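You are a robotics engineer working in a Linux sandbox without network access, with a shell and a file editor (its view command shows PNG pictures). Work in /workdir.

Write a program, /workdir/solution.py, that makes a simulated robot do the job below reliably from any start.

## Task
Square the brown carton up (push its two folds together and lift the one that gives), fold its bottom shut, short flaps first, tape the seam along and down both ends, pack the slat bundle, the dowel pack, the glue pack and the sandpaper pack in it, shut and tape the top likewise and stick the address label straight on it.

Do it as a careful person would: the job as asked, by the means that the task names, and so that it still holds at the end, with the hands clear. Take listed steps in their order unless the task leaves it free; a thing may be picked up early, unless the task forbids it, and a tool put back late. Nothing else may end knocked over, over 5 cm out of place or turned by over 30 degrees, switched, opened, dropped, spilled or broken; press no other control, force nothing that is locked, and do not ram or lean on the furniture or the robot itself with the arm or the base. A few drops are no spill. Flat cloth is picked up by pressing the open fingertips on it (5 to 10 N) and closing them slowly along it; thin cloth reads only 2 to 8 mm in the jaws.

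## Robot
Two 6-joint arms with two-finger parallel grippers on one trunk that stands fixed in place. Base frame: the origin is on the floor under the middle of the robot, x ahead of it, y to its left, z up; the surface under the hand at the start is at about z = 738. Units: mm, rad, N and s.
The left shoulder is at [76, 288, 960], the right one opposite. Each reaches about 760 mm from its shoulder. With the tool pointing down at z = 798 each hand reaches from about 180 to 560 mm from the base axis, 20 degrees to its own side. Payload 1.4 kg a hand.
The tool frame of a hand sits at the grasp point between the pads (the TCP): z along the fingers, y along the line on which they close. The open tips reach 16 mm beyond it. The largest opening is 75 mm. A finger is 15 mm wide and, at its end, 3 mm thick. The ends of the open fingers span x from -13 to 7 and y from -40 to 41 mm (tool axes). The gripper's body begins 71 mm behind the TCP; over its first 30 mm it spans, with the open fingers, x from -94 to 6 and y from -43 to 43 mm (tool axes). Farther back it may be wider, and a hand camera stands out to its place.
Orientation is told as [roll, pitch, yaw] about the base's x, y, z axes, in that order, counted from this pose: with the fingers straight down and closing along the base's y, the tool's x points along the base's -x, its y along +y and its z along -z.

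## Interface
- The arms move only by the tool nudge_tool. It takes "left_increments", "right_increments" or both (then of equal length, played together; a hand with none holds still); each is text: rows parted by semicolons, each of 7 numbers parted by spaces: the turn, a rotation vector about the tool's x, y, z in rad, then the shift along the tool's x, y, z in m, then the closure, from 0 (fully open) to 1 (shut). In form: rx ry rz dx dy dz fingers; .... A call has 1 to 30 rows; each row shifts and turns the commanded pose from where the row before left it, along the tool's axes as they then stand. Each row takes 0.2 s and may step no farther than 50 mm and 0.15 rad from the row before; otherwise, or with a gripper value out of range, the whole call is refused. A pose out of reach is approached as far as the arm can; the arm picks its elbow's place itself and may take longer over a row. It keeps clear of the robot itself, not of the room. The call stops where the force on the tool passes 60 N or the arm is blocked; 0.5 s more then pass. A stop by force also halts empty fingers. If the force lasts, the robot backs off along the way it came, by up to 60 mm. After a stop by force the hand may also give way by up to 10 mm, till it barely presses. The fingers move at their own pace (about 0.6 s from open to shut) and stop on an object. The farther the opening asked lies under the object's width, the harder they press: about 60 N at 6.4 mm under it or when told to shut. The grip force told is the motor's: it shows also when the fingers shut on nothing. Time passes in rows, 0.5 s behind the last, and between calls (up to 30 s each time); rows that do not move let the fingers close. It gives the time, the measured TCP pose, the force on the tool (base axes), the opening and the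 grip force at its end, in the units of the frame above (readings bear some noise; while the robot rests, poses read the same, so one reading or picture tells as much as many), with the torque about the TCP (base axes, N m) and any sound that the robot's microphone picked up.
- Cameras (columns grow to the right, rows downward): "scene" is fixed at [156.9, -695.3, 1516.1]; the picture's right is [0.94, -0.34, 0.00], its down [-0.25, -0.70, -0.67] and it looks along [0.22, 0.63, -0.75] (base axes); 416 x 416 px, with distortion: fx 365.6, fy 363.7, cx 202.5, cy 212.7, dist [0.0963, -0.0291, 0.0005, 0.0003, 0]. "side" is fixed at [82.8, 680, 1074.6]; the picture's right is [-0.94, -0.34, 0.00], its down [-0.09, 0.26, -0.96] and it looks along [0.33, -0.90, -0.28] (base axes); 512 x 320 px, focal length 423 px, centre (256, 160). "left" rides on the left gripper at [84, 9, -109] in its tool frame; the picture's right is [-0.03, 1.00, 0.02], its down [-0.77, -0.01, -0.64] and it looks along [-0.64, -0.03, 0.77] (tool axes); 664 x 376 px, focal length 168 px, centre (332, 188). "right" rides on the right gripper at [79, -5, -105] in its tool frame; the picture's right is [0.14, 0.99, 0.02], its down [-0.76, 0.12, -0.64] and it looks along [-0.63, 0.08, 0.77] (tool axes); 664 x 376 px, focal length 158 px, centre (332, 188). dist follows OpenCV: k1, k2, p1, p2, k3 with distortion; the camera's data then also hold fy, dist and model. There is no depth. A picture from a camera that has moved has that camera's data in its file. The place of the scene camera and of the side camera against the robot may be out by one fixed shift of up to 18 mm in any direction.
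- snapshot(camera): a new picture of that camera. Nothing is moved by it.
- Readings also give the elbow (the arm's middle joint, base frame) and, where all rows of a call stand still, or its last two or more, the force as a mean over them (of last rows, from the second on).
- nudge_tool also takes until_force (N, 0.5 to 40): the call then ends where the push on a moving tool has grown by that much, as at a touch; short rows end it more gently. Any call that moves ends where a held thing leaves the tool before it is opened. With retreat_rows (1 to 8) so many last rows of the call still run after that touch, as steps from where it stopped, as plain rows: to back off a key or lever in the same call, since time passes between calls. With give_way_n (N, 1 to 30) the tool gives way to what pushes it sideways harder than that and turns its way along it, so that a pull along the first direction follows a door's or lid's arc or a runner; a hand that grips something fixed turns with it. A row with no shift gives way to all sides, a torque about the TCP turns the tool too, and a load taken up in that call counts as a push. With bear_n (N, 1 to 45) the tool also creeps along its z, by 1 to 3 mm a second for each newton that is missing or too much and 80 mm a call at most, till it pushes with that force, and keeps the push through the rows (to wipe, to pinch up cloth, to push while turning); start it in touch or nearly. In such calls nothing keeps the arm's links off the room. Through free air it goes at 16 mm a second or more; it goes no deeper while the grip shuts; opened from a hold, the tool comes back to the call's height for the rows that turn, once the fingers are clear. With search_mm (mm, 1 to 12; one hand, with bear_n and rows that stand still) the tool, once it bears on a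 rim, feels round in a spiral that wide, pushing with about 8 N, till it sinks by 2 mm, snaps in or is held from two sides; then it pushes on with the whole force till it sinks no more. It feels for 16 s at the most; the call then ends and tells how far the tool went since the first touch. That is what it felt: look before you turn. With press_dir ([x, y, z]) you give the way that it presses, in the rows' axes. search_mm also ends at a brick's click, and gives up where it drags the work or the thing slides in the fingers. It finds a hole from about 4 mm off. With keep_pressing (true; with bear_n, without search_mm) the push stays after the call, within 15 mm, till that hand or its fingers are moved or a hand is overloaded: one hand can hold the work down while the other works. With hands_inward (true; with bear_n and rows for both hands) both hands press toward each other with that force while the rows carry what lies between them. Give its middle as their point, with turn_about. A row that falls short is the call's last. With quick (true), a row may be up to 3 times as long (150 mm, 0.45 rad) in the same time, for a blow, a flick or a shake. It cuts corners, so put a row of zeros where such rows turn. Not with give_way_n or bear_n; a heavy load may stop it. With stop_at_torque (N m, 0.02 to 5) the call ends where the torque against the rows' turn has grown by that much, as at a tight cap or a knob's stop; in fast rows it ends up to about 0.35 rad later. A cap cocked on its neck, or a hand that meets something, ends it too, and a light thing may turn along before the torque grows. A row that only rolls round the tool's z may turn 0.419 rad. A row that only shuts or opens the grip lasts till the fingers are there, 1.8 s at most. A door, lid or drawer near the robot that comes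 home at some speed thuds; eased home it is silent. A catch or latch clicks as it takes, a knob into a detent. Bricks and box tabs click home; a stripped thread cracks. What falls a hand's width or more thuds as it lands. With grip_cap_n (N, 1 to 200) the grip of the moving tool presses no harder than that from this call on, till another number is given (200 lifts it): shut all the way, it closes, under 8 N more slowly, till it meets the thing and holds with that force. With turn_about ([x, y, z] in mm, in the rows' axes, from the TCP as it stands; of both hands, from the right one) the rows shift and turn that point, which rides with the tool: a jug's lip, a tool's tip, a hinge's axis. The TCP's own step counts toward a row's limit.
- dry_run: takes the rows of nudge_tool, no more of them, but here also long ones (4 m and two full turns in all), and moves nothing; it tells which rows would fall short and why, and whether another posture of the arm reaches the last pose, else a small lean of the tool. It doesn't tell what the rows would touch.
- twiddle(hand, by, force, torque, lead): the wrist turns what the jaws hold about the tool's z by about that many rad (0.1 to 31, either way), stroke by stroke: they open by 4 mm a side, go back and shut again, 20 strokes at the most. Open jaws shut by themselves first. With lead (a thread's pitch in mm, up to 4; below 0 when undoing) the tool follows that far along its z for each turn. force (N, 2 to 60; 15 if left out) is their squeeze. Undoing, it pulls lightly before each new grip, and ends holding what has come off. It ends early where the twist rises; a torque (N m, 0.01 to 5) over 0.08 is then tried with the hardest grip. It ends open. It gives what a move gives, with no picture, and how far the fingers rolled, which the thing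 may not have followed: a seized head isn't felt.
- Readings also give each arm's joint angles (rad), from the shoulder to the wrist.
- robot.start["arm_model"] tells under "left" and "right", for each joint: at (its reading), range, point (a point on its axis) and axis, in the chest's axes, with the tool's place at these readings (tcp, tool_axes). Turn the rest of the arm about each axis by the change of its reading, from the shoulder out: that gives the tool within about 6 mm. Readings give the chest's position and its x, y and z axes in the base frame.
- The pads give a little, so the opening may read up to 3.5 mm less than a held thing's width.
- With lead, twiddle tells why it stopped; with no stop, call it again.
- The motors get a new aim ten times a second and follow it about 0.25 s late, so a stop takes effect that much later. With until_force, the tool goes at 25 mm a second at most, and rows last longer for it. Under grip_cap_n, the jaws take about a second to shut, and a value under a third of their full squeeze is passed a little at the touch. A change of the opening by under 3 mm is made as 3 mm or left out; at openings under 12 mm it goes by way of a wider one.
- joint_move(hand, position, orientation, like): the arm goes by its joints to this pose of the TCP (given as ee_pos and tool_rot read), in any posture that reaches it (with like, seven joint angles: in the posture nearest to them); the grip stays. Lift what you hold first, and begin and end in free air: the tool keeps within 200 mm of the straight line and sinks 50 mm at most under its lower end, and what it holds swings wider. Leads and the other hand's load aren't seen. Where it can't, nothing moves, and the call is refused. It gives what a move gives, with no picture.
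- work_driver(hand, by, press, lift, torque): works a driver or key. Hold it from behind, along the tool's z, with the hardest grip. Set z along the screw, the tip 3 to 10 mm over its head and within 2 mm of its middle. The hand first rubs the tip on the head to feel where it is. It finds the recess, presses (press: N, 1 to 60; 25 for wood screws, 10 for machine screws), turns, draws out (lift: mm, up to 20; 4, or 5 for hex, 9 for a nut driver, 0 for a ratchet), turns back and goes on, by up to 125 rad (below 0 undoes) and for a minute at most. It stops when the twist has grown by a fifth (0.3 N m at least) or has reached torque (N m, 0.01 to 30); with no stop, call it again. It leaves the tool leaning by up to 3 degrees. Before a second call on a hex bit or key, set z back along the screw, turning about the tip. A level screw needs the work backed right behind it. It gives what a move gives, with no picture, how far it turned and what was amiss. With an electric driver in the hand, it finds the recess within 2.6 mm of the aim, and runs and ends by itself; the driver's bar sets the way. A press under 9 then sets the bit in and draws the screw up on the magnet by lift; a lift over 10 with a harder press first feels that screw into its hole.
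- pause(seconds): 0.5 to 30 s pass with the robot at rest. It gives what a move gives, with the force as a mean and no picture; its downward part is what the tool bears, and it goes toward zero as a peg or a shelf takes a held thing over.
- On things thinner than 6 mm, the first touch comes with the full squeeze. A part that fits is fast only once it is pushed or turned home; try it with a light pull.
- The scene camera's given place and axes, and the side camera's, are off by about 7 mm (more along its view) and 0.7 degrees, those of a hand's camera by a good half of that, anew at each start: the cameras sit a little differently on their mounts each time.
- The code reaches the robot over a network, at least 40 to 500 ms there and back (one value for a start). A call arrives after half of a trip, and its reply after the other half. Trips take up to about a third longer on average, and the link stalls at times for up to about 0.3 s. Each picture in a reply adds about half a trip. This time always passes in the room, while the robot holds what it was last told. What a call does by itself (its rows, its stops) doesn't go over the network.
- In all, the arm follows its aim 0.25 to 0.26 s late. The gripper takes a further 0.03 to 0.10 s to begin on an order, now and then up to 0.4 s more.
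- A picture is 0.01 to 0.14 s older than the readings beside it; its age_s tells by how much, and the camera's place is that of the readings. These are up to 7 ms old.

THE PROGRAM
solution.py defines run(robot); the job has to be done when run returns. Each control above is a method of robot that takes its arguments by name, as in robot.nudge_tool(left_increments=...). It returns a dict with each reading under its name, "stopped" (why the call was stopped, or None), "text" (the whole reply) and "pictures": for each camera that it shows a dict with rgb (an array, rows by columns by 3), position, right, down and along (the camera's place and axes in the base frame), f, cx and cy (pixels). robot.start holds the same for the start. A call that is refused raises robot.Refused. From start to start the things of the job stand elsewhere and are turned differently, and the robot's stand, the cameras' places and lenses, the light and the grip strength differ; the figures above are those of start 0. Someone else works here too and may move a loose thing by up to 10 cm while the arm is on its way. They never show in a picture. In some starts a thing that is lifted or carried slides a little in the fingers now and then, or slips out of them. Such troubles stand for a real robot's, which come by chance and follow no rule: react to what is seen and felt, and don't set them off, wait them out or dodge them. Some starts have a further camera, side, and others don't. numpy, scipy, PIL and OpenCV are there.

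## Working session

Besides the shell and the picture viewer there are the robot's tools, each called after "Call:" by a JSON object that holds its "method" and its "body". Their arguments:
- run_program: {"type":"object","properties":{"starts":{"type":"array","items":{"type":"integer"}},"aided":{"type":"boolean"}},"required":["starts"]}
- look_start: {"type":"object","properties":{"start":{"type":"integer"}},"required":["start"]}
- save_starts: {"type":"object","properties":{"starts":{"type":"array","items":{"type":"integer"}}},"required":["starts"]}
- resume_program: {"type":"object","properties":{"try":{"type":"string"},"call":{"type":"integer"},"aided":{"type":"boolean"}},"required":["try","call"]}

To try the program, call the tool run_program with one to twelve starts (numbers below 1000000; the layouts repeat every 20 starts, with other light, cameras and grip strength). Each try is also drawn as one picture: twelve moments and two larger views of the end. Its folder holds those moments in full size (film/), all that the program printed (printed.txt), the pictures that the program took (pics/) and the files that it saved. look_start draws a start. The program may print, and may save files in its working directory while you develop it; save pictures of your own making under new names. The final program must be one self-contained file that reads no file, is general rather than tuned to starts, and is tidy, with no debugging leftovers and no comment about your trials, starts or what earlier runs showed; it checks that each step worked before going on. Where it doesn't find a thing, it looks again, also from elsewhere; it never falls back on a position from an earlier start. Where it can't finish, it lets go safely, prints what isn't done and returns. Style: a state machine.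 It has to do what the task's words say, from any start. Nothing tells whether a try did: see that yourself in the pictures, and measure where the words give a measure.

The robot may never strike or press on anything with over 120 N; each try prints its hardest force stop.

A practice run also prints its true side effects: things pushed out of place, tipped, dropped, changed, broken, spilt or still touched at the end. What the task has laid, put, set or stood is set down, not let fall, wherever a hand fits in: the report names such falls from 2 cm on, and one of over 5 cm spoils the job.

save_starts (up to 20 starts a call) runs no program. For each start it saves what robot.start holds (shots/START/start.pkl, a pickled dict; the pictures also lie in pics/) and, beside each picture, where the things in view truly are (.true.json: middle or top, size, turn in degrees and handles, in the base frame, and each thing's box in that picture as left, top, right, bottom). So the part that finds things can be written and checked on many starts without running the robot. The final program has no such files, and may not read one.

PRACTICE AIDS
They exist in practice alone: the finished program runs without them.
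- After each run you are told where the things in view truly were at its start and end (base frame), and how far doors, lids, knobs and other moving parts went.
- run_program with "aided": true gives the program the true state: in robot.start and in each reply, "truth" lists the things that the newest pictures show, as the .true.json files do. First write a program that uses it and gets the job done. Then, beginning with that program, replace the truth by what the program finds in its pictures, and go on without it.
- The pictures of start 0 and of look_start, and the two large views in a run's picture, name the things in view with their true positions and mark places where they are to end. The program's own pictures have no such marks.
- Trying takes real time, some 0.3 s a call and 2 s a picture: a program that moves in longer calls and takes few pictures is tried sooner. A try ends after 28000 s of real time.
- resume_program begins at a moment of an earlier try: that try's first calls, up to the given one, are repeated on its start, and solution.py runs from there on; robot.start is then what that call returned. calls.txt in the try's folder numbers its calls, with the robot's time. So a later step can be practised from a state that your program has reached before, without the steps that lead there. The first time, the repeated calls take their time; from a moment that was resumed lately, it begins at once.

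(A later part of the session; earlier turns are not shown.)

```bash
cd /workdir/dev; cat bench.py
```

```text
# ---------------------------------------------------------------- what is known of the bench, and skills for working at it
HOME = vec(-0.3, 0.0, 1.5, 1.2, 1.7, -0.2)
ASIDE = vec(-0.9, 0.0, 1.6, 1.2, 2.2, -0.2)
SURVEY = [HOME, (0.1, 0.5, 1.9, 1.3, 0.9, 1.1), (-0.5, 0.2, 2.2, 0.3, 1.1, 1.9), (0.1, 0.2, 2.3, -0.2, 1.3, 1.9),
          (0.5, 0.5, 1.4, 1.4, 2.1, 1.1), (-0.7, -0.1, 1.7, 1.3, 1.8, -0.4), (0.3, 0.6, 1.7, 1.1, 2.5, -1.6),
          (0.0, 0.2, 2.3, 1.0, 2.4, -1.8), (0.7, 0.1, 2.2, 1.4, 1.6, -1.8)]
HEADINGS = {"tape gun": range(-90, 91, 10), "flat carton": range(-132, -47, 6), "label": range(-40, 41, 10),
            "leaflet": range(-21, 22, 3)}
GUN_BALLS = vec((-140, -17, 0, 18), (-110, -17, 0, 18), (-80, -17, 0, 18), (140, -49, 14, 15), (140, -49, -14, 15),
                (128, -20, 16, 10), (128, -20, -16, 10), (100, -25, -12, 17),
                *[(35 + 30 * math.cos(a), 9 + 30 * math.sin(a), 0, 29) for a in np.radians(range(0, 360, 60))])
GUN_WEIGHT, GUN_CENTRE = 4.5, vec(15, -5, 0)
GRAIN_DEPTH = 1.0                       # mm by which the table's grain seems to lie under its top
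NEAR = 18.0                             # mm by which a thing may be off its expected place without a new plan


def balls_in_hand(thing, grip):
    """Balls that cover a held thing, in tool axes."""
    if thing.name == "tape gun":
        balls = GUN_BALLS
    else:
        (length, width), radius = thing.half[:2] - thing.half[2], thing.half[2]
        balls = vec(*[(x, y, 0, radius) for x in np.linspace(-length, length, 5) for y in (-width, width)])
    return np.column_stack([apply(inverse(grip), balls[:, :3]), balls[:, 3]])


def pack_grips(pack):
    """Tool poses in a pack's axes that take it by its width, and how much each is liked."""
    grips, liking = [], []
    alongs = (0, -20, 20, -38, 38) if pack.half[0] > 80 else (0,)
    for along, pitch, roll, flip in itertools.product(alongs, (0, -15, 15, 30, 42, -30), (0, -12, 12), (0, 1)):
        R = placed(along, 0, 0, math.pi * flip) @ about(0, rad(roll)) @ about(1, -rad(pitch)) @ frame((0, 0, 0), DOWN)
        lowest = apply(R, [(x, y, 16) for x in (-13, 7) for y in (-35, 35)])[:, 2].min()
        grips.append(shifted(R, -2 * R[:3, 0] * EX + EZ * (max(5 - pack.half[2], pack.half[2] - 24) - abs(roll) / 4 - lowest)))
        liking.append(-abs(pitch) / 8 - abs(roll) - abs(along) / 8)
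    return np.array(grips), np.array(liking)


def pinches(half_width, depth):
    """Tool poses that pinch a sheet near its edge (x is the sheet's normal, z points over the edge)."""
    grips = []
    for slant, along, flip in itertools.product(np.radians(range(-90, 91, 15)), np.linspace(-half_width, half_width, 7), (1, -1)):
        fingers = vec(0, -math.sin(slant), -math.cos(slant))
        grip = frame((0, along, depth), aim(fingers, flip * np.cross(EX, fingers)))
        body = np.column_stack([apply(grip, HAND_BALLS[:, :3]), HAND_BALLS[:, 3]])
        if gap_to_box(body, frame((0, 0, depth - 100)), vec(0, half_width + 15, 114)).min() > 3:
            grips.append(grip)
    return np.array(grips)


def above(hand, T, rise):
    """Tool poses over these. High up, the arm gets there only with the fingers leaning outward."""
    foot = placed(*np.moveaxis(T[..., :3, 3], -1, 0), np.arctan2(T[..., 1, 3] - 300 * SIDE[hand], T[..., 0, 3] - 60))
    along_jaws = rise * EZ - min(rise, 115) * T[..., 2:3, 1] * T[..., :3, 1]
    return shifted(foot @ about(1, -rad(max(rise - 115, 0) / 6)) @ inverse(foot) @ T, along_jaws)


def drawn_back(T, distance=55):
    return T @ placed(0, 0, -distance)


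class Bench:
    def __init__(self, robot):
        self.arms = Arms(robot)
        self.table, self.floor = None, 740.0
        self.things, self.packed, self.lost = {}, [], []
        self.carton = self.last_seen = None
        self.clarity = 0.55             # how well the carton has fitted its pictures of late
        self.doubts = []                # where a thing and the hand were when a quick look missed it
        self.mishaps = []               # the hands' aims when the step in work went wrong
        self.held = {}                  # hand: the thing and the tool's pose in its axes

    # ------------------------------------------------------------ room to move
    def around(self, *without):
        """Boxes for the table, the walls behind and beside it, and the things on it but the carton."""
        skipped = [*without, *self.packed, *(thing for thing, _ in self.held.values())]
        boxes = [(self.table, TABLE_HALF * (3, 3, 1)), (self.table @ frame(TABLE_HALF * (2, 0, 0)), TABLE_HALF * (1, 3, 20)),
                 (self.table @ frame(TABLE_HALF * (0, -2.05, 0)), TABLE_HALF * (3, 1, 20))]
        return boxes + [box for thing in self.things.values() if thing not in skipped for box in thing.boxes()]

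    def scene(self, *without):
        return self.around(*without) + self.carton.boxes()

    def on_table(self, points, margin=0.0):
        return covered(points, [(self.table, TABLE_HALF)], -margin)

    def plan(self, options, scenes, purpose):
        """The way for each hand that works. A hand that doesn't is taken out of the other's way."""
        options = {h: o._replace(liking=o.liking - 25 * self.has_failed(h, o.poses)) for h, o in options.items()}
        score, ways = choose(options, scenes)
        if score < ENOUGH:
            raise Trouble(f"there is no room to {purpose}")
        for hand, way in ways.items():
            if OTHER[hand] not in ways:
                q = np.vstack([self.arms.joints(hand), joints_for(hand, options[hand].poses[way])[0]])
                self.make_way(OTHER[hand], arm_balls(hand, np.linspace(q[:-1], q[1:], 3).reshape(-1, 6), 40).reshape(1, -1, 4),
                              scenes[len(scenes) // 2] + scenes[-1])
        return ways

    def has_failed(self, hand, ways):
        """How often each way has gone wrong in this step."""
        return sum(((np.linalg.norm(ways[..., :3, 3] - aims[hand][:3, 3], axis=-1) < 60)
                    & (np.linalg.norm(ways[..., :3, :3] - aims[hand][:3, :3], axis=(-1, -2)) < 0.6)).any(-1) for aims in self.mishaps)

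    def handiest(self, options, scenes):
        return max(options, key=lambda h: rate(h, options[h], scenes).max())

    def make_way(self, hand, balls, boxes):
        own = self.arms.balls(hand)
        if (gap_between(own, balls)[0] < 70 or gap_to_boxes(own, boxes)[0] < 30) and not len(self.arms.carried[hand]):
            self.take_view(hand, self.carton.pose()[:3, 3], avoid=balls, boxes=boxes)

    def go(self, goals):
        """Takes the hands to free poses, one after the other."""
        arms = self.arms
        room = {h: arm_balls(h, joints_for(h, T)[0], arms.width(h), arms.carried[h]) for h, T in goals.items()}
        gap = lambda h: gap_between(room[h], arms.balls(OTHER[h]))[0]
        order = sorted(goals, key=gap, reverse=True)
        if gap(order[0]) < 15 or not arms.route(order[0], goals[order[0]], self.scene()):
            arms.travel(OTHER[order[0]], tool_pose(OTHER[order[0]], ASIDE), self.scene())
        for hand in order:
            arms.travel(hand, goals[hand], self.scene())

    def back_off(self, hand):
        """Draws a hand away from whatever it is close to."""
        T = self.arms.pose(hand)
        ways = np.array([unit(d) for d in itertools.product((-1, 0, 1), (-1, 0, 1), (0, 1, 3)) if any(d)] + [-T[:3, 2]])
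        poses = shifted(T, ways[:, None] * vec(20, 40, 60)[:, None])
        q, margin = joints_for(hand, poses)
        balls = arm_balls(hand, q.reshape(-1, 6), self.arms.width(hand), self.arms.carried[hand])
        gaps = np.min([gap_to_self(hand, balls), gap_between(balls, self.arms.balls(OTHER[hand])),
                       gap_to_boxes(balls, self.scene())], 0).reshape(-1, 3)
        merit = np.minimum(gaps, 30).sum(1) - 15 * ways @ T[:3, 2] + 2000 * np.minimum(margin.min(1) - 0.04, 0)
        self.arms.move({hand: [T, poses[merit.argmax(), -1]]}, step=15)

    # ------------------------------------------------------------ looking
    def take_stock(self, views):
        """Learns the arms' errors, the table and where everything lies from one or more rounds of views of the whole table."""
        latest = views[-2 * len(SURVEY):]
        least = 0.33 * len(latest) / len(views)
        errors, height, _ = calibrate(views, self.arms.errors, self.floor, [match_marks], (20, 20, 8, 8, 3, 3, 1.5, 1.5, 1, 1))
        errors, height, _ = calibrate(views, errors, height, [match_grain], (6, 3, 2, 1, 1, 1))
        flat = self.find_all(latest, find_table(views, height), ["tape gun", "flat carton"], 0.1)["flat carton"]
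        for tolerances in ((4, 2, 1, 1), (1, 0.5, 0.5, 0.5)):
            errors, height, share = calibrate(views, errors, height, [match_marks, match_grain], tolerances, flat.boxes())
        if share < 0.4:
            raise Trouble("the views of the table don't agree")
        height += GRAIN_DEPTH
        self.table, self.floor = find_table(views, height), height
        self.things = self.find_all(latest, self.table, KINDS, max(least, 0.1))
        self.arms.errors = errors
        self.arms.aimed = {h: self.arms.pose(h) for h in HANDS}
        self.carton = self.last_seen = Carton(0, 0, height, 0, SQUARE, rad(88)).moved(self.things.pop("flat carton").pose)

    @staticmethod
    def find_all(views, table, names, least):
        """Finds the things one by one; of the packs, which are much alike, always the clearest first."""
        found, (ahead, aside, _) = {}, apply(inverse(table), MAP).transpose(2, 0, 1)
        while len(found) < len(names):
            waiting = [Thing(name) for name in names if name not in found]
            sightings = [(thing, thing.search(views, table, [box for other in found.values() for box in other.boxes()],
                                              {"leaflet": ahead > 0, "label": aside < 150}.get(thing.name, True),
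                                              yaw_of(table) + np.radians(HEADINGS.get(thing.name, range(0, 180, 12)))))
                         for thing in (waiting if waiting[0].name in PACKS else waiting[:1])]
            thing, sighting = max(sightings, key=lambda s: s[1][2])
            thing.pose, thing.half, thing.clarity = sighting
            if thing.clarity < least:
                raise Trouble(f"the {thing.name} isn't found")
            found[thing.name] = thing
        return found

    def take_view(self, hand, target, distances=(290, 400), avoid=None, boxes=(), unlike=(), facing=EZ):
        """Takes a hand to where its camera sees the target's face, from another side than the cameras at unlike."""
        poses = viewpoints(target, distances)
        scores, q = rate(hand, Options(poses[:, None], self.arms.width(hand), touching=0), [self.around()]), joints_for(hand, poses)[0]
        poses, q = poses[scores >= 20], q[scores >= 20]
        if not len(q):
            raise Trouble(f"the {hand} camera can't get a view")
        balls, sights = arm_balls(hand, q, self.arms.width(hand)), (poses @ CAMERA)[:, :3, 3] - target
        others = [self.arms.balls(OTHER[hand])] + ([] if avoid is None else [avoid])
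        gap = np.min([gap_between(balls, b) - 35 for b in others] + [gap_to_boxes(balls, [*self.scene(), *boxes])], 0)
        merit = np.minimum(gap, 40) - 2 * np.abs(q - self.arms.joints(hand)).max(1) + np.minimum(SIDE[hand] * poses[:, 1, 3] - 100, 0) / 12
        screens = TRUNK + ([] if covered(target, [self.footprint(self.carton)]) else self.carton.boxes())
        for offset in vec((0, 0, 0), (70, 0, 0), (-70, 0, 0), (0, 70, 0), (0, -70, 0)):
            merit -= 8 * (first_hit(target + offset, sights - offset, *map(np.array, zip(*screens))) < 1)
        sights /= np.linalg.norm(sights, axis=1, keepdims=True)
        merit += 80 * np.minimum(sights @ facing, 0.5)
        for eye in unlike:
            merit -= 20 * np.maximum(sights @ unit(eye - target), 0.3)
        self.arms.travel(hand, poses[merit.argmax()] if gap[merit.argmax()] > 5 else tool_pose(hand, ASIDE), self.scene())

    def views_of(self, target, hands, distances=(290, 400), views=()):
        """These views and one more from each of the hands, each from another side."""
        views = list(views)
        for hand in hands:
            if not len(self.arms.carried[hand]):
                self.take_view(hand, target, distances, unlike=[view.pose[:3, 3] for view in views])
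                views.append(self.arms.look(hand))
        return views

    def see_carton(self, views, reach=10, tries=0, least=0.45):
        guesses = [self.carton]
        if reach > 100:
            guesses += [self.carton._replace(pitch=pitch, yaw=self.carton.yaw + rad(turned), shear=0.0)
                        for pitch, turned in ((0.0, 0), (0.0, 90), (SQUARE, 0), (SQUARE, 180))]
        fits = [guess.fit(views, reach, tries) for guess in guesses]
        if tries and apart(self.last_seen.pose(), self.carton.pose()) > NEAR:
            fits.append(self.last_seen.fit(views, reach, tries // 2))
        carton, fit = max(fits, key=lambda found: found[1] + 0.04 * (found is fits[0]))
        NOTE.append("q%.2f" % fit)
        if fit < least * self.clarity:
            return False
        self.carton = self.last_seen = carton
        self.clarity = np.clip(0.7 * self.clarity + 0.3 * fit, 0.4, 0.7)
        return True

    def inspect(self):
        """Looks the carton over from two sides, and from more, and farther afield, if that leaves doubt."""
        views = []
        for distances, *search in (((290, 400), 30, 8, 0.65), ((330, 460), 80, 30, 0.6), ((380, 520), 130, 25, 0.5)):
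            views = self.views_of(self.carton.pose()[:3, 3], HANDS, distances, views)
            if self.see_carton(views, *search):
                return
        raise Trouble("the carton isn't found")

    def is_new_doubt(self, pose):
        """Notes that a quick look has missed a thing at this pose. If it did so before and the thing was there, the view is to blame."""
        case = np.r_[pose[:3, 3], min((self.arms.tip(h) for h in HANDS), key=lambda tip: np.linalg.norm(tip - pose[:3, 3]))]
        self.doubts.append(case)
        return all(np.abs(case - other).max() > 10 for other in self.doubts[:-1])

    def glance(self):
        """Looks at the carton from where the hands are, just before they touch it."""
        before = self.carton
        if not self.see_carton([self.arms.look(h) for h in HANDS]) or apart(before.pose(), self.carton.pose()) > NEAR:
            if self.is_new_doubt(before.pose()):
                raise Moved("the carton has moved")
            self.carton = before

    def see_thing(self, thing, views, reach):
        """Takes the thing to be where it seems to be, within so many mm of its last place, and tells whether that is sure."""
        others = [box for other in self.things.values() if other is not thing for box in other.boxes()] + [self.footprint(self.carton)]
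        yaws = yaw_of(thing.pose) + np.radians({"tape gun": range(-180, 180, 10), "label": range(-50, 51, 10)}.get(thing.name, range(-84, 85, 12)))
        found = [thing.fit(views, self.floor, *thing.pose[:2, 3], yaw_of(thing.pose), side_of(thing.pose))]
        if found[0][2] < 0.7 * thing.clarity:
            found.append(thing.search(views, self.table, others, np.linalg.norm(MAP[..., :2] - thing.pose[:2, 3], axis=-1) < reach, yaws))
        if thing in self.lost and thing.name in PACKS:
            toppled = copy.copy(thing)
            toppled.half = thing.half[[0, 2, 1]]
            found += [toppled.fit(views, self.floor, *pose[:2, 3], yaw_of(pose)) for pose, _, fit in found if fit > 0]
        pose, half, fit = max(found, key=lambda f: f[2])
        NOTE.append("fit %.2f/%.2f" % (fit, thing.clarity))
        if fit > 0.33 * thing.clarity:
            thing.pose, thing.half = pose, half
        return fit > (0.4 if side_of(thing.pose) == 2 else 0.55) * thing.clarity

    def examine(self, thing):
        """Finds a thing again from close by, or else from farther off."""
        hand, views = "left" if thing.pose[1, 3] > 0 else "right", []
        for distances, reach in (((200, 330), 160), ((280, 430), 280), ((350, 520), 700), ((230, 380), 160)):
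            views = self.views_of(thing.pose[:3, 3], [hand] * 2, distances, views[-2:])
            if self.see_thing(thing, views[-2:], reach):
                return
        raise Trouble(f"the {thing.name} isn't found")

    def check_on(self, thing, hand):
        """Looks at a thing from over it, just before the hand touches it."""
        before = thing.pose
        if not self.see_thing(thing, [self.arms.look(hand)], 130) or apart(before, thing.pose) > NEAR:
            thing.pose = before
            if self.is_new_doubt(before):
                self.examine(thing)
                raise Moved(f"the {thing.name} has moved")

    @staticmethod
    def footprint(carton, margin=0.0):
        lying = carton.pitch > 1
        return carton.place(), vec(124 + 87 * abs(math.sin(carton.shear)), 136 if lying else 89, 0) + margin

    # ------------------------------------------------------------ pushing with the fingertips
    @staticmethod
    def touching(hand, R, point, force=(0, 0, 0), tip=TIP):
        return leaning(hand, frame(point - R @ tip, R), force, tip)

    @staticmethod
    def shove_options(start, goal, contacts, steepness):
        """For fingertips that push a thing along; a contact is a point of its side and the way out from there."""
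        stages = [(start, 22, 50), (start, 18, 0), (blend(start, goal, 0.5), 8, 0), (goal, 8, 0), (goal, 22, 50)]
        options = {}
        for h, (point, out) in contacts.items():
            turns = TURNS[(TURNS[:, 2, 2] < -steepness) & ((TURNS[:, :, 2] @ stages[2][0][:3, :3] @ out < 0.45) | (len(contacts) == 1))]
            options[h] = Options(tips_at([apply(T, point + gap * out + up * EZ) for T, gap, up in stages], turns), liking=-10 * turns[:, 2, 2])
        return options, [stage[0] for stage in stages]

    def feel_table(self, poses):
        """Lowers the fingertips to the table; poses gives each hand's pose at a height. Tells the heights at which they touch."""
        heights = {h: -9.0 for h in HANDS}
        for _ in range(2):
            self.arms.move({h: poses(h, heights[h] - 2) for h in HANDS}, step=10, rows=2)
            heights = {h: self.arms.tip(h)[2] - self.floor for h in HANDS}
        if max(heights.values()) > 12:
            raise Trouble("the fingers have come down on something")
        return heights

    def shove(self, start, goal, contacts, steepness, clamp, scene_at, check):
        """Pushes a thing along with fingertips. With a clamping force they go right down to the table."""
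        options, stages = self.shove_options(start, goal, contacts, steepness)
        ways = self.plan(options, [scene_at(T) for T in stages], "push it along")

        def pose(hand, T, gap, up=0.0, force=0.0):
            point, out = contacts[hand]
            tip = apply(T, point + gap * out + (up + table[hand]) * EZ)
            return self.touching(hand, options[hand].poses[ways[hand], 0, :3, :3], tip, -force * T[:3, :3] @ out)

        table = {h: 0.0 for h in HANDS}
        for hand in contacts:
            self.arms.grip(hand, 0)
        self.go({h: pose(h, start, 22, 50) for h in contacts})
        start = check()
        self.arms.move({h: pose(h, start, 18, 25) for h in contacts}, step=10)
        if clamp:
            table = self.feel_table(lambda h, up: pose(h, start, 18, up))
        way = [blend(start, goal, s) for s in np.linspace(0, 1 + 8 / apart(start, goal), 12)]
        for steps in ([(start, 18), (start, 3), *[(T, 3, 0, clamp) for T in way]], [(goal, 3), (goal, 18), (goal, 22, 50)]):
            self.arms.move({h: [pose(h, *step) for step in steps] for h in contacts}, step=10)

    def slide_carton(self, goal):
        """Slides the lying carton between two fingertips at its folds, or turns or pushes the shut one by its walls."""
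        carton, start = self.carton, self.carton.place()
        if carton.pitch:
            fold = 204 if carton.shear > 1 else 124
            choices = [{h: (vec(-SIDE[h] * fold, ahead, 0.5), -SIDE[h] * EX) for h in HANDS} for ahead in (0, 35, -35, 70, -70, 100, 115)]
        else:
            shift, turned, height = (inverse(start) @ goal)[:3, 3], wrap(yaw_of(goal) - carton.yaw), top_of(carton)[2, 3] - self.floor - 25
            walls = [(vec(-80 * np.sign(turned), 89, 0), EY), (vec(124, 55 * np.sign(turned), 0), EX)]
            choices = []
            if np.abs(shift).max() > 150 * abs(turned):
                back = -np.sign(shift) * np.eye(3)[np.abs(shift).argmax()]
                walls, goal, height = [(back * (124, 89, 0), back)], start @ frame(np.abs(back) * shift), min(height, 110)
                choices = [{h: ((back + 0.82 * s * SIDE[h] * np.cross(back, EZ)) * (124, 89, 0) + height * EZ, back) for h in HANDS} for s in (1, -1)]
            choices[:0] = [{h: (s * SIDE[h] * point + height * EZ, s * SIDE[h] * out) for h in HANDS} for s in (1, -1) for point, out in walls]
        scene_at = lambda T: self.around() + carton.moved(T).boxes()

        def rating(*way):
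            options, stages = self.shove_options(start, *way)
            return min(choose(options, [scene_at(T) for T in stages])[0], 20)

        def check():
            self.glance()
            return self.carton.place()

        tries = []
        places = goal, blend(start, goal, 0.6), shifted(start, (goal - start)[:3, 3] * 0.4), blend(start, goal, 0.3)
        for steepness, place in itertools.product((0.7, 0.2), places):
            tries += [(rating(place, contacts, steepness), place, contacts, steepness) for contacts in choices]
            score, place, contacts, steepness = max(tries, key=lambda t: t[0])
            if score >= 12:
                break
        self.shove(start, place, contacts, steepness, 4.0 if carton.pitch else 0.0, scene_at, check)
        self.carton = self.carton.moved(place)
        self.inspect()

    # ------------------------------------------------------------ picking up and putting down
    def carry_options(self, thing, grips, liking, goals, rise):
        """For each hand, every grip with every goal: over the thing, at it, over the goal and at that."""
        last = (goals[:, None] @ grips).reshape(-1, 4, 4)
        first, liking = np.tile(thing.pose @ grips, (len(goals), 1, 1)), np.broadcast_to(liking, (len(goals), len(grips))).ravel()
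        return {h: Options(np.stack([above(h, first, 55), first, above(h, last, rise), last], 1), self.jaws_for(thing) - 8, liking=liking)
                for h in HANDS}

    @staticmethod
    def width_of(thing):
        return 2 * (GUN_HANDLE[1] if thing.name == "tape gun" else thing.half)[1]

    def jaws_for(self, thing):
        return WIDEST if side_of(thing.pose) % 2 else min(self.width_of(thing) + 26, WIDEST)

    def holds(self, hand):
        thing = self.held[hand][0]
        return -10 < self.arms.width(hand) - self.width_of(thing) < (42 if side_of(thing.pose) % 2 else 10)

    def pick(self, thing, hand, grip, rise):
        arms, firmly = self.arms, thing.name == "tape gun"
        arms.grip(hand, self.jaws_for(thing))
        self.go({hand: above(hand, thing.pose @ grip, 55)})
        self.check_on(thing, hand)
        thing.home = thing.pose if thing.home is None else thing.home
        arms.move({hand: [above(hand, thing.pose @ grip, up) for up in (45, 0)]}, step=12)
        if not firmly:
            arms.settle(hand)
        arms.grip(hand, 0, 200 if firmly else 22)
        grip = inverse(thing.pose) @ blend(thing.pose @ grip, arms.pose(hand), 0.5)
        self.held[hand], arms.carried[hand] = (thing, grip), balls_in_hand(thing, grip)
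        if firmly:
            arms.weight[hand] = GUN_WEIGHT, apply(inverse(grip), GUN_CENTRE)
        if self.holds(hand):
            arms.move({hand: above(hand, thing.pose @ grip, rise)}, step=12)
        if not self.holds(hand):
            raise Trouble(f"the {thing.name} isn't in the hand")

    def put_down(self, hand, goal, rise=55):
        """Lowers the held thing, which hangs over its goal, and lets go of it."""
        arms, (thing, grip) = self.arms, self.held[hand]
        if self.holds(hand):
            arms.move({hand: [above(hand, goal @ grip, up) for up in (min(rise, 115), 10, -3)]}, step=15, rows=3)
        if not self.holds(hand):
            raise Trouble(f"the {thing.name} has slipped out")
        if thing.name in PACKS:
            arms.settle(hand)
        else:
            arms.weight[hand] = 0.0, TIP
            arms.move({hand: shifted(goal @ grip, -3 * EZ)}, rows=3)
        arms.grip(hand, min(arms.width(hand) + (14 if thing.name in PACKS else 30), WIDEST))
        self.forget_load(hand)
        thing.pose = goal
        if thing.name in PACKS:
            self.part_with(thing, hand, goal @ grip)
        arms.move({hand: [above(hand, goal @ grip, up) for up in (np.clip(rise, 55, 115), max(rise, 55))]}, step=20)

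    def part_with(self, pack, hand, T):
        """Lifts the open hand a little from a pose. A pack that clings to a finger is set down again and twisted off."""
        arms, before = self.arms, self.arms.look(hand)
        top = apply(pack.pose, np.stack(np.meshgrid(np.linspace(-0.9, 0.9, 30), np.linspace(-0.8, 0.8, 15), 1), -1)[:, :, 0] * pack.half)
        pixels = before.project(top)
        for twist in (8, -8, 14, -14):
            arms.move({hand: above(hand, T, 22)}, step=8)
            after = arms.look(hand)
            came, stayed = (np.std(after.colours(p) - before.colours(pixels), axis=(0, 1)).sum() for p in (pixels, after.project(top)))
            LOG("     part %.2f %.2f" % (came, stayed), "CLINGS" * int(came < 0.85 * stayed))
            if came >= 0.85 * stayed:
                return
            arms.move({hand: [shifted(T, -8 * EZ), shifted(T @ frame(TIP) @ about(1, rad(twist)) @ frame(-TIP), -12 * EZ), T]}, step=4)
        self.lost.append(pack)
        raise Trouble(f"the {pack.name} clings to a finger")

    def forget_load(self, hand):
        del self.held[hand]
        self.arms.carried[hand], self.arms.weight[hand] = NO_BALLS, (0.0, TIP)

    def is_free(self, thing, poses, zones=(), margin=22.0):
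        """Whether the thing would lie on the table at these poses, off all other things and out of the zones."""
        boxes = thing.boxes(np.eye(4))
        spread = np.stack(np.meshgrid(np.linspace(-1, 1, 5), (-1, 1), 0), -1).reshape(-1, 3)
        rim = np.vstack([apply(part, spread * half) for part, half in boxes])
        points = rim @ poses[..., :3, :3].swapaxes(-1, -2) + poses[..., None, :3, 3]
        others = [box for other in self.things.values() if other is not thing for box in other.boxes()] + [self.footprint(self.carton)]
        borne = self.on_table(points[..., len(spread) * (len(boxes) > 1):, :], margin)
        return borne.all(-1) & ~(covered(points, others + TRUNK[:1], margin) | covered(points, zones)).any(-1)
```

```bash
cd /workdir/dev; sed -n 340,680p job.py
```

```text
            return self.stand_up
        tries, jaws = [], 60 if lying else 40
        for share in (1.0, 0.7, 0.4):
            for side in LONG[:1] if lying else LONG:
                place = blend(self.carton.place() @ placed(0, -50 * self.carton.pitch, 0), goal, share)
                place[0, 3] = max(place[0, 3], 340 * lying)
                held, opposite = ((inverse(place) @ self.carton.hinge(s))[0, 3] * (not lying) for s in (side, 4 - side))
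                place = place @ placed(np.clip(opposite, -18, 18) * in_place, 0, 0)
                stages, flaps = self.carton_way(side, place, 6)
                options = Options(self.pinch_way(flaps, FLAP_GRIPS[side][:, None]), [jaws] * 2 + [4] * 5 + [30] * 2, touching=0)
                scenes = [self.around() + [(T, half + 8) for T, half in stage.boxes([side])] for stage in stages[:1] + stages + stages[-1:]]
                tries += [(rate(h, options, scenes).max(), abs(held) > abs(opposite), h, side, place, options, scenes) for h in HANDS]
            score, _, hand, side, place, options, scenes = max(tries, key=lambda t: t[0] + 12 * (t[0] >= 15 and t[1] and in_place))
            if score >= 15:
                break
        if lying and score < 12 and apart(self.carton.place(), self.places["facing"]) > 20:
            self.slide_carton(self.places["facing"])
            return self.stand_up
        options = options._replace(liking=-np.abs(FLAP_GRIPS[side][:, 1, 3]) / 12)
        grip = FLAP_GRIPS[side][self.plan({hand: options}, scenes, "move the carton")[hand]]
        way = lambda: self.pinch_way(self.carton_way(side, place, 16)[1], grip)
        path = self.pinch(hand, way, jaws)
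        self.arms.move({hand: path[2:-1]}, step=14)
        self.carton = self.carton.moved(place)._replace(pitch=0.0, shear=self.carton.shear / 3)
        self.release(hand)
        self.inspect()
        return self.stand_up

    def carton_way(self, side, place, count):
        """The carton on its way to stand at a place, and the poses of the flap that it is taken by.

        The foot of a lying carton can be dragged but not pushed, so it is brought home before the carton tips over it.
        A standing one is carried just clear of the table, with the flap bent back so far that its crease bears the weight."""
        carton, stages, flaps = self.carton, [], []
        first, last = carton.place() @ carton.foot(), place @ carton._replace(pitch=0.0, shear=0.0).foot()
        for s in np.linspace(0, 1, count):
            if carton.pitch:
                share, bend, lift = min(s / 0.65, 1), -28 * (1 - s) ** 0.7, 5 * math.sin(math.pi * s)
            else:
                share, bend, lift = (np.interp(s, (0, 0.2, 0.8, 1), values) for values in ((0, 0, 1, 1), (0, -11, -11, 0), (0, 12, 12, 0)))
            stage = carton._replace(pitch=carton.pitch * (1 - s), shear=carton.shear * (1 - share))
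            stages.append(stage.moved(blend(first, last, share) @ inverse(stage.foot())).off_the_trunk())
            flaps.append(shifted(stages[-1].hinge(side, carton.angle(side) + rad(bend)), lift * EZ))
        edge = (0, 0, FLAP - 10)
        at_rest = shifted(flaps[0], apply(carton.hinge(side, carton.angle(side)), edge) - apply(flaps[0], edge))
        return stages[:1] + stages, np.array([at_rest] + flaps)

    @staticmethod
    def pinch_way(flaps, grips):
        """The hand's poses while it holds a flap, with its approach before them and its retreat after."""
        poses = flaps @ grips
        return np.concatenate([drawn_back(poses[..., :1, :, :]), poses, drawn_back(poses[..., -1:, :, :])], -3)

    def pinch(self, hand, way, opening):
        """Takes hold of a flap at the start of a way, which is worked out anew after a last look."""
        self.arms.grip(hand, opening)
        self.go({hand: way()[0]})
        self.glance()
        path = way()
        self.arms.move({hand: path[:2]}, step=12)
        self.arms.grip(hand, 0)
        if not 1.2 < self.arms.width(hand) < 9:
            raise Trouble("the flap isn't between the fingers")
        return path

    def release(self, hand):
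        self.arms.grip(hand, 30)
        self.arms.move({hand: drawn_back(self.arms.aimed[hand])})

    # ------------------------------------------------------------ folding
    def fold_short(self):
        """Over-folds the short flaps as far as there is room in the carton, so that they stay down."""
        carton = self.carton
        least = math.degrees(min(carton.flap0, carton.flap2))
        if least > (48 if self.packed else 78) or max(carton.flap1, carton.flap3) > rad(20):
            return self.fold_long
        if least > 48:
            self.overfold(152 - 5 * int(self.setbacks["fold_short"]))
        else:
            self.fold_one(END, 102)
        self.inspect()
        return self.stand_up

    def fold_long(self):
        if min(self.carton.flap1, self.carton.flap3) > rad(42):
            return self.ready_gun
        self.fold_one(BROAD, 92)
        self.inspect()
        return self.fold_long if apart(self.carton.place(), self.places["work"]) < 45 else self.stand_up

    def fold_one(self, sides, deepest):
        """Breaks the crease of one of two opposite flaps. Once both are broken, pushes the higher one down."""
        stiff = sorted(side for side in sides.values() if self.carton.angle(side) < rad(14) and self.visits[self.end_in_work(), side] < 2)
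        if not (stiff and self.crease(stiff)):
            self.push_flap(sides, min(HANDS, key=lambda h: self.carton.angle(sides[h])), deepest)

    def flap_point(self, side, step):
        return apply(self.carton.hinge(side, rad(step[0])), (5 + step[2], 0, step[1]))

    def approach_flaps(self, sides, strokes):
        """Takes the fingertips to the start of a stroke each, on opposite sides. Gives a hand's poses from one step to another."""
        stages = [self.carton] * len(BACKING)
        for h, side in sides.items():
            stages = [stage.folded([side], max(rad(step[0]), stage.angle(side))) for stage, step in zip(stages, strokes[h])]
        options = {h: Options(tips_at([self.flap_point(sides[h], step) for step in strokes[h]], TURNS)) for h in HANDS}
        scenes = [self.around() + stage.boxes(berth=12 * (sides is END)) for stage in stages]
        if choose(options, scenes)[0] < 14:
            scenes = [self.around() + stage.boxes() for stage in stages]
        turns = {h: TURNS[way] for h, way in self.plan(options, scenes, "fold the flaps").items()}
        for hand in HANDS:
            self.arms.grip(hand, 0)

        def poses(h, first, last, count):
            return [self.touching(h, turns[h], self.flap_point(sides[h], step), -step[3] * self.carton.hinge(sides[h], rad(step[0]))[:3, 0])
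                    for step in np.linspace(first, last, count + 1)[1:]]

        self.go({h: poses(h, strokes[h][0], strokes[h][0], 1)[0] for h in HANDS})
        self.glance()
        return poses

    def push_flap(self, sides, hand, deepest):
        """Pushes a flap down, square to its face and as hard as it takes, while the other hand backs the carton."""
        arms, backer = self.arms, OTHER[hand]
        strokes = {hand: stroke(self.carton.angle(sides[hand]), deepest, 60, 0), backer: BACKING}
        poses = self.approach_flaps(sides, strokes)
        arms.move({h: poses(h, *strokes[h][:2], 3) for h in HANDS}, step=12)
        hinge, steps = self.carton.hinge(sides[hand]), {h: strokes[h][1] for h in HANDS}
        angle, force, slid = steps[hand][0], 2.0, np.zeros(3)
        for _ in range(9):
            goal = min(angle + 17, deepest)
            before, steps = steps, {hand: (goal, 62, 0, force), backer: (*BACKING[1][:3], 0.5 + 0.8 * force * max(math.cos(rad(goal)), 0))}
            arms.move({h: shifted(np.array(poses(h, before[h], steps[h], 3)), slid * (h == hand)) for h in HANDS}, step=12)
            slid = hinge[:3, 0] * np.clip((arms.tip(backer) - self.flap_point(sides[backer], BACKING[1])) @ hinge[:3, 0], -25, 0)
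            out, _, up = apply(inverse(hinge), arms.tip(hand) - slid)
            angle = math.degrees(math.atan2(-out, up)) + 4
            LOG("     push %.0f F%.1f -> %.0f r%.0f slid %.0f" % (goal, force, angle, math.hypot(out, up), np.linalg.norm(slid)))
            force, on_flap = np.clip(force + 0.8 + (goal - angle) / 7, 1, 12), math.hypot(out, up) > 33
            if angle > deepest - 6 or not on_flap:
                break
        arms.wait(5)
        arms.move({h: poses(h, steps[h], strokes[h][4], 9) + poses(h, *strokes[h][4:], 2) for h in HANDS}, step=12)
        if not on_flap or angle < deepest - (6 if sides is END else 20):
            raise Trouble("the flap hasn't gone down")
        self.carton = self.carton.folded([sides[hand]], rad(strokes[hand][-1][0]))

    def overfold(self, deepest):
        """Pushes both short flaps far into the carton at once."""
        strokes = {h: stroke(self.carton.angle(END[h]), deepest, 44, 5) for h in HANDS}
        poses = self.approach_flaps(END, strokes)
        for legs, seconds in (((0, 1, 2), 6), ((3, 4), 0.5)):
            self.arms.move({h: [T for k in legs for T in poses(h, *strokes[h][k:k + 2], (3, 3, 13, 9, 2)[k])] for h in HANDS}, step=12)
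            self.arms.wait(seconds)
        self.carton = self.carton.folded(SHORT, rad(0.6 * deepest))

    def crease(self, sides):
        """Bends one of these flaps over between the fingers, if there is room. The other hand keeps short flaps that stand up out of its way."""
        arms, carton = self.arms, self.carton
        holding = min(carton.flap0, carton.flap2) < rad(84) and tuple(sides) == LONG
        lying = frame((0, 0, 0), turn(EY, rad(47)) @ DOWN) @ placed(52, 0, 26)
        holds = np.array([placed(0, aside, -6) @ about(2, rad(heading + flip)) @ about(0, rad(roll)) @ lying for aside in (0, -25, 25)
                          for heading in (0, -12, 12) for flip in (0, 180) for roll in (0, -15, 15)])
        tries = []
        for last in (75, 60, 48, 40, 33):
            for side, hand in itertools.product(sides, HANDS):
                angles = np.linspace(carton.angle(side), rad(last), 5)
                stages = [carton.folded(SHORT if side in LONG else [], SQUARE).folded([side], angle) for angle in np.r_[angles[0], angles, 0.55 * angles[-1]]]
                scenes = [self.around() + stage.boxes([side]) for stage in stages]
                options = {hand: Options(self.pinch_way(carton.hinge(side, np.r_[angles, 0.55 * angles[-1]]), FLAP_GRIPS[side][:, None])[:, [*range(6), 7]],
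                                         [40] * 2 + [4] * 4 + [30], touching=0)}
                if holding:
                    hold_path = [shifted(top_of(carton) @ holds, up * EZ) for up in (0, 0, 0, 0, 130, 130, 130)]
                    options[OTHER[hand]] = Options(np.stack(hold_path, 1), liking=-np.abs(holds[:, 1, :3]) @ (6, 0, 6))
                    scenes = [self.around() + stage.boxes([side, *SHORT]) for stage in stages]
                tries.append((choose(options, scenes)[0], last, side, hand, options, scenes))
            if max(t[0] for t in tries) >= 14:
                break
        score, last, side, hand, options, scenes = max(tries, key=lambda t: t[0])
        if score < ENOUGH:
            return False
        ways = self.plan(options, scenes, "crease a flap")
        grip, holder = FLAP_GRIPS[side][ways[hand]], OTHER[hand]

        def bend(first, last, force=5.0):
            flaps = self.carton.hinge(side, np.radians(np.linspace(first, last, 2 + int(abs(last - first) / 4))))
            arms.move({hand: [leaning(hand, flap @ grip, -force * EZ, torque=-0.04 * force * flap[:3, 1]) for flap in flaps]})

        if holding:
            arms.grip(holder, 0)
            self.go({holder: options[holder].poses[ways[holder], -1], hand: options[hand].poses[ways[hand], 0]})
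        self.pinch(hand, lambda: self.pinch_way(self.carton.hinge(side, vec(self.carton.angle(side))), grip), 40)
        if holding:
            hold = top_of(self.carton) @ holds[ways[holder]]
            arms.move({holder: [shifted(hold, 60 * EZ), leaning(holder, hold, -4 * EZ, (-52, 0, -26))]}, step=12)
        bend(math.degrees(self.carton.angle(side)), last / 2)
        if holding:
            arms.move({holder: [hold, shifted(hold, 130 * EZ)]}, step=20)
        bend(last / 2, last)
        arms.wait(3)
        bend(last, 0.55 * last, 0)
        self.carton = self.carton.folded([side], rad(0.55 * last)).folded(SHORT if holding else [], rad(86))
        self.visits[self.end_in_work(), side] += 1
        self.release(hand)
        return True

    # ------------------------------------------------------------ taping
    def ready_gun(self):
        """Turns the gun on the table till the hand can take it the way round that taping needs."""
        if apart(self.carton.place(), self.places["work"]) >= 45:
            return self.stand_up
        gun = self.things["tape gun"]
        self.examine(gun)
        if side_of(gun.pose):
            self.right_gun()
        elif self.ease_of(TAPING_GRIP, gun.pose[None])[0] < 12:
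            spots = self.gun_spots(0, 10)
            self.shift_gun(spots[self.ease_of(TAPING_GRIP, spots) >= 24])
        else:
            return self.tape
        return self.ready_gun

    def ease_of(self, grip, poses):
        """How well the gun can be taken with a grip and lifted, at each of these poses."""
        return rate("right", Options(shifted(poses[:, None] @ grip, vec(0, 110)[:, None] * EZ), 40), [self.scene(self.things["tape gun"])] * 2)

    def gun_spots(self, side, degrees, margin=25):
        """Free places for the gun to rest on this side, turned in steps of so many degrees."""
        gun = self.things["tape gun"]
        x, y, yaw = np.transpose(list(itertools.product(range(200, 561, 40), range(-620, -199, 40), np.radians(range(-180, 180, degrees)))))
        spots = placed(x, y, self.floor + gun.half[2], yaw + yaw_of(gun.pose)) @ SIDES[side]
        return spots[self.is_free(gun, spots, self.work_zones(), margin)]

    def shift_gun(self, goals):
        """Moves the gun close over the table to the nearest of these goals that it can get to, or else toward them."""
        gun = self.things["tape gun"]
        if not len(goals):
            raise Trouble("there is no room to turn the tape gun")
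        side = side_of(gun.pose)
        grips, liking = gun_grips(side, (0, -18, 18))
        scenes = [self.scene(gun) + gun_core(gun)] * 2 + [self.scene(gun)] * 2
        nearest = min(goals, key=lambda goal: apart(gun.pose, goal))
        for goals, wanted in ((goals, gun.pose), (self.gun_spots(side, 30), nearest)):
            ways = np.array([[blend(gun.pose, goal, s) for s in np.linspace(0, 1, 9)] for goal in goals])
            clear = self.is_free(gun, ways[:, 1:-1], margin=8).all(1)
            cost = np.array([apart(wanted, goal) / 25 for goal in goals]) * (1 if wanted is gun.pose else 8) + 15 * ~clear
            options = self.carry_options(gun, grips, liking - cost[:, None], goals, 55)["right"]
            if rate("right", options, scenes).max() >= ENOUGH:
                break
        goal, grip = divmod(self.plan({"right": options}, scenes, "move the tape gun")["right"], len(grips))
        rise = 15 if clear[goal] else 100
        self.pick(gun, "right", grips[grip], rise)
        way = shifted(ways[goal] @ self.held["right"][1], rise * EZ)
        q, margin = joints_for("right", way)
        balls = arm_balls("right", q, 30, self.arms.carried["right"])
        if margin.min() > 0.03 and np.minimum(gap_to_self("right", balls), gap_to_boxes(balls, self.scene())).min() > 0:
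            self.arms.move({"right": way}, step=15)
        else:
            self.go({"right": above("right", goals[goal] @ self.held["right"][1], 55)})
        self.put_down("right", goals[goal], min(rise, 55))

    def right_gun(self):
        """Gives the fallen gun a quarter turn toward its plate: it is set down so far tilted that it sinks the rest of the way."""
        arms, gun = self.arms, self.things["tape gun"]
        side = side_of(gun.pose)
        after, share = (3, 0.85) if side == 2 else (0, 0.6)
        (grips, liking), spots = gun_grips(side, [0]), self.gun_spots(after, 20, 35)
        goals = spots @ inverse(SIDES[after]) @ frame(23 * EZ, blend(SIDES[side], SIDES[after], share)[:3, :3])
        first, last = np.tile(gun.pose @ grips, (len(goals), 1, 1)), (goals[:, None] @ grips).reshape(-1, 4, 4)
        options = Options(np.stack([above("right", first, 90), first, shifted(last, 70 * EZ), last, drawn_back(last)], 1), self.jaws_for(gun),
                          liking=np.add.outer([-apart(gun.pose, goal) / 60 for goal in goals], liking).ravel())
        scenes = [self.scene(gun) + gun_core(gun)] * 2 + [self.scene(gun)] * 3
        if not len(goals) or rate("right", options, scenes).max() < ENOUGH:
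            spots = self.gun_spots(side, 20)
            self.shift_gun(spots[self.ease_of(grips[liking.argmax()], spots) >= 24])
            return
        goal, grip = divmod(self.plan({"right": options}, scenes, "turn the tape gun over")["right"], len(grips))
        self.pick(gun, "right", grips[grip], 90)
        last = goals[goal] @ self.held["right"][1]
        self.go({"right": shifted(last, 70 * EZ)})
        arms.move({"right": shifted(last, 10 * EZ)}, step=15)
        PEEK(self, "scene", "right")
        self.put_down("right", goals[goal], 10)
        arms.move({"right": drawn_back(last, 70)}, step=10)
        PEEK(self, "scene", "right")
        gun.pose = spots[goal]

    def tape(self):
        """Runs a strip up the right end and along the seam to past its middle, while the left hand holds the flaps down."""
        arms, gun = self.arms, self.things["tape gun"]
        shut = lambda: self.carton.folded(range(4), SQUARE)
        way = self.plan(taping_options(self.carton), [self.around(gun) + shut().boxes()] * 5, "tape the seam")["left"]
        holding = lambda: taping_options(self.carton)["left"].poses[way, 0]
        self.pick(gun, "right", TAPING_GRIP, 110)
        grip = self.held["right"][1]
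        arms.grip("left", WIDEST)
        self.go({"right": gun_poses(self.carton, [(180, -20, 45)], grip)[0], "left": shifted(holding(), 80 * EZ)})
        self.glance()
        hold, spring = holding(), 0 if self.carton.is_shut() else 6
        arms.move({"left": [shifted(hold, 65 * EZ)] + [leaning("left", hold, -force * EZ, TIP) for force in (spring, 14)]}, step=12)
        if abs(arms.tip("left")[2] - top_of(self.carton)[2, 3]) > 20:
            raise Trouble("the fingers don't hold the flaps down")
        self.carton = shut()
        self.glance()
        top, roller, trim = top_of(self.carton), (inverse(grip) @ ROLLER)[:3, 3], np.zeros(3)
        for row in UP_THE_WALL + ALONG_THE_TOP:
            pose, push = shifted(gun_poses(self.carton, [row], grip)[0], top[:3, :3] @ trim), top[:3, :3] @ (row[3], 0, row[4])
            arms.move({"right": leaning("right", pose, push, roller), "left": leaning("left", hold, push * (-0.8, -0.8, 0) - 14 * EZ, TIP)}, step=10)
            miss = apply(inverse(top) @ arms.pose("right"), roller) - (row[0], 0, row[1])
            trim = np.clip((miss[0] if row[3] and row[1] < -20 else trim[0], trim[1] - 0.6 * miss[1], miss[2] if row[4] else trim[2]),
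                           (-9, -20, -9), (6, 20, 6))
            LOG("     roll", row[:2], apply(inverse(top) @ arms.pose("right"), roller), trim, apply(inverse(top), arms.tip("left")))
            if row[4] and miss[2] < -18:
                arms.move({"right": [shifted(arms.pose("right"), top[:3, :3] @ (12, 0, up)) for up in (0, 70)]}, step=10)
                break
        arms.move({"left": [hold, shifted(hold, 70 * EZ)]})
        self.go({"right": shifted(gun.pose @ grip, 110 * EZ)})
        self.put_down("right", gun.pose)
        return self.check_tape

    def check_tape(self):
        """Looks for tape from the middle of the seam to down the right end; it is redder than the card beside it."""
        self.inspect()
        if not self.carton.is_shut():
            return self.fold_long
        top, eyes = top_of(self.carton), []
        way, aside = np.meshgrid((10, 30, 50, 70, 90, 110, 138, 158), (-10, -5, 0, 5, 10, -50, -42, 42, 50))
        seen = taped = np.zeros(way.shape[1], bool)
        while len(eyes) < 3 and not taped.all():
            self.take_view("right", apply(top, (100, 0, -15)), (230, 340), unlike=eyes, facing=top[:3, 0])
            view = self.arms.look("right")
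            pixels = view.project(apply(top, np.stack([np.minimum(way, 124), aside, np.minimum(124 - way, 0)], -1)))
            redness, shown = view.colours(pixels) @ (1, 0, -1), view.shows(pixels).all(0)
            seen, taped = seen | shown, taped | shown & (np.median(redness[:5], 0) - np.median(redness[5:], 0) > 0.18)
            eyes.append(view.pose[:3, 3])
            LOG("   tape", 100 * (np.median(redness[:5], 0) - np.median(redness[5:], 0)), "unseen", (~shown).sum(), apply(inverse(top), eyes[-1]), "BARE" * int((seen & ~taped).any()))
        bare = seen & ~taped
        self.visits["strip", self.strips] += 1
        if bare.any() and self.visits["strip", self.strips] < 4:
            return self.ready_gun
        if bare.any():
            print("Not done: a strip of tape has a gap.")
        self.strips += 1
```

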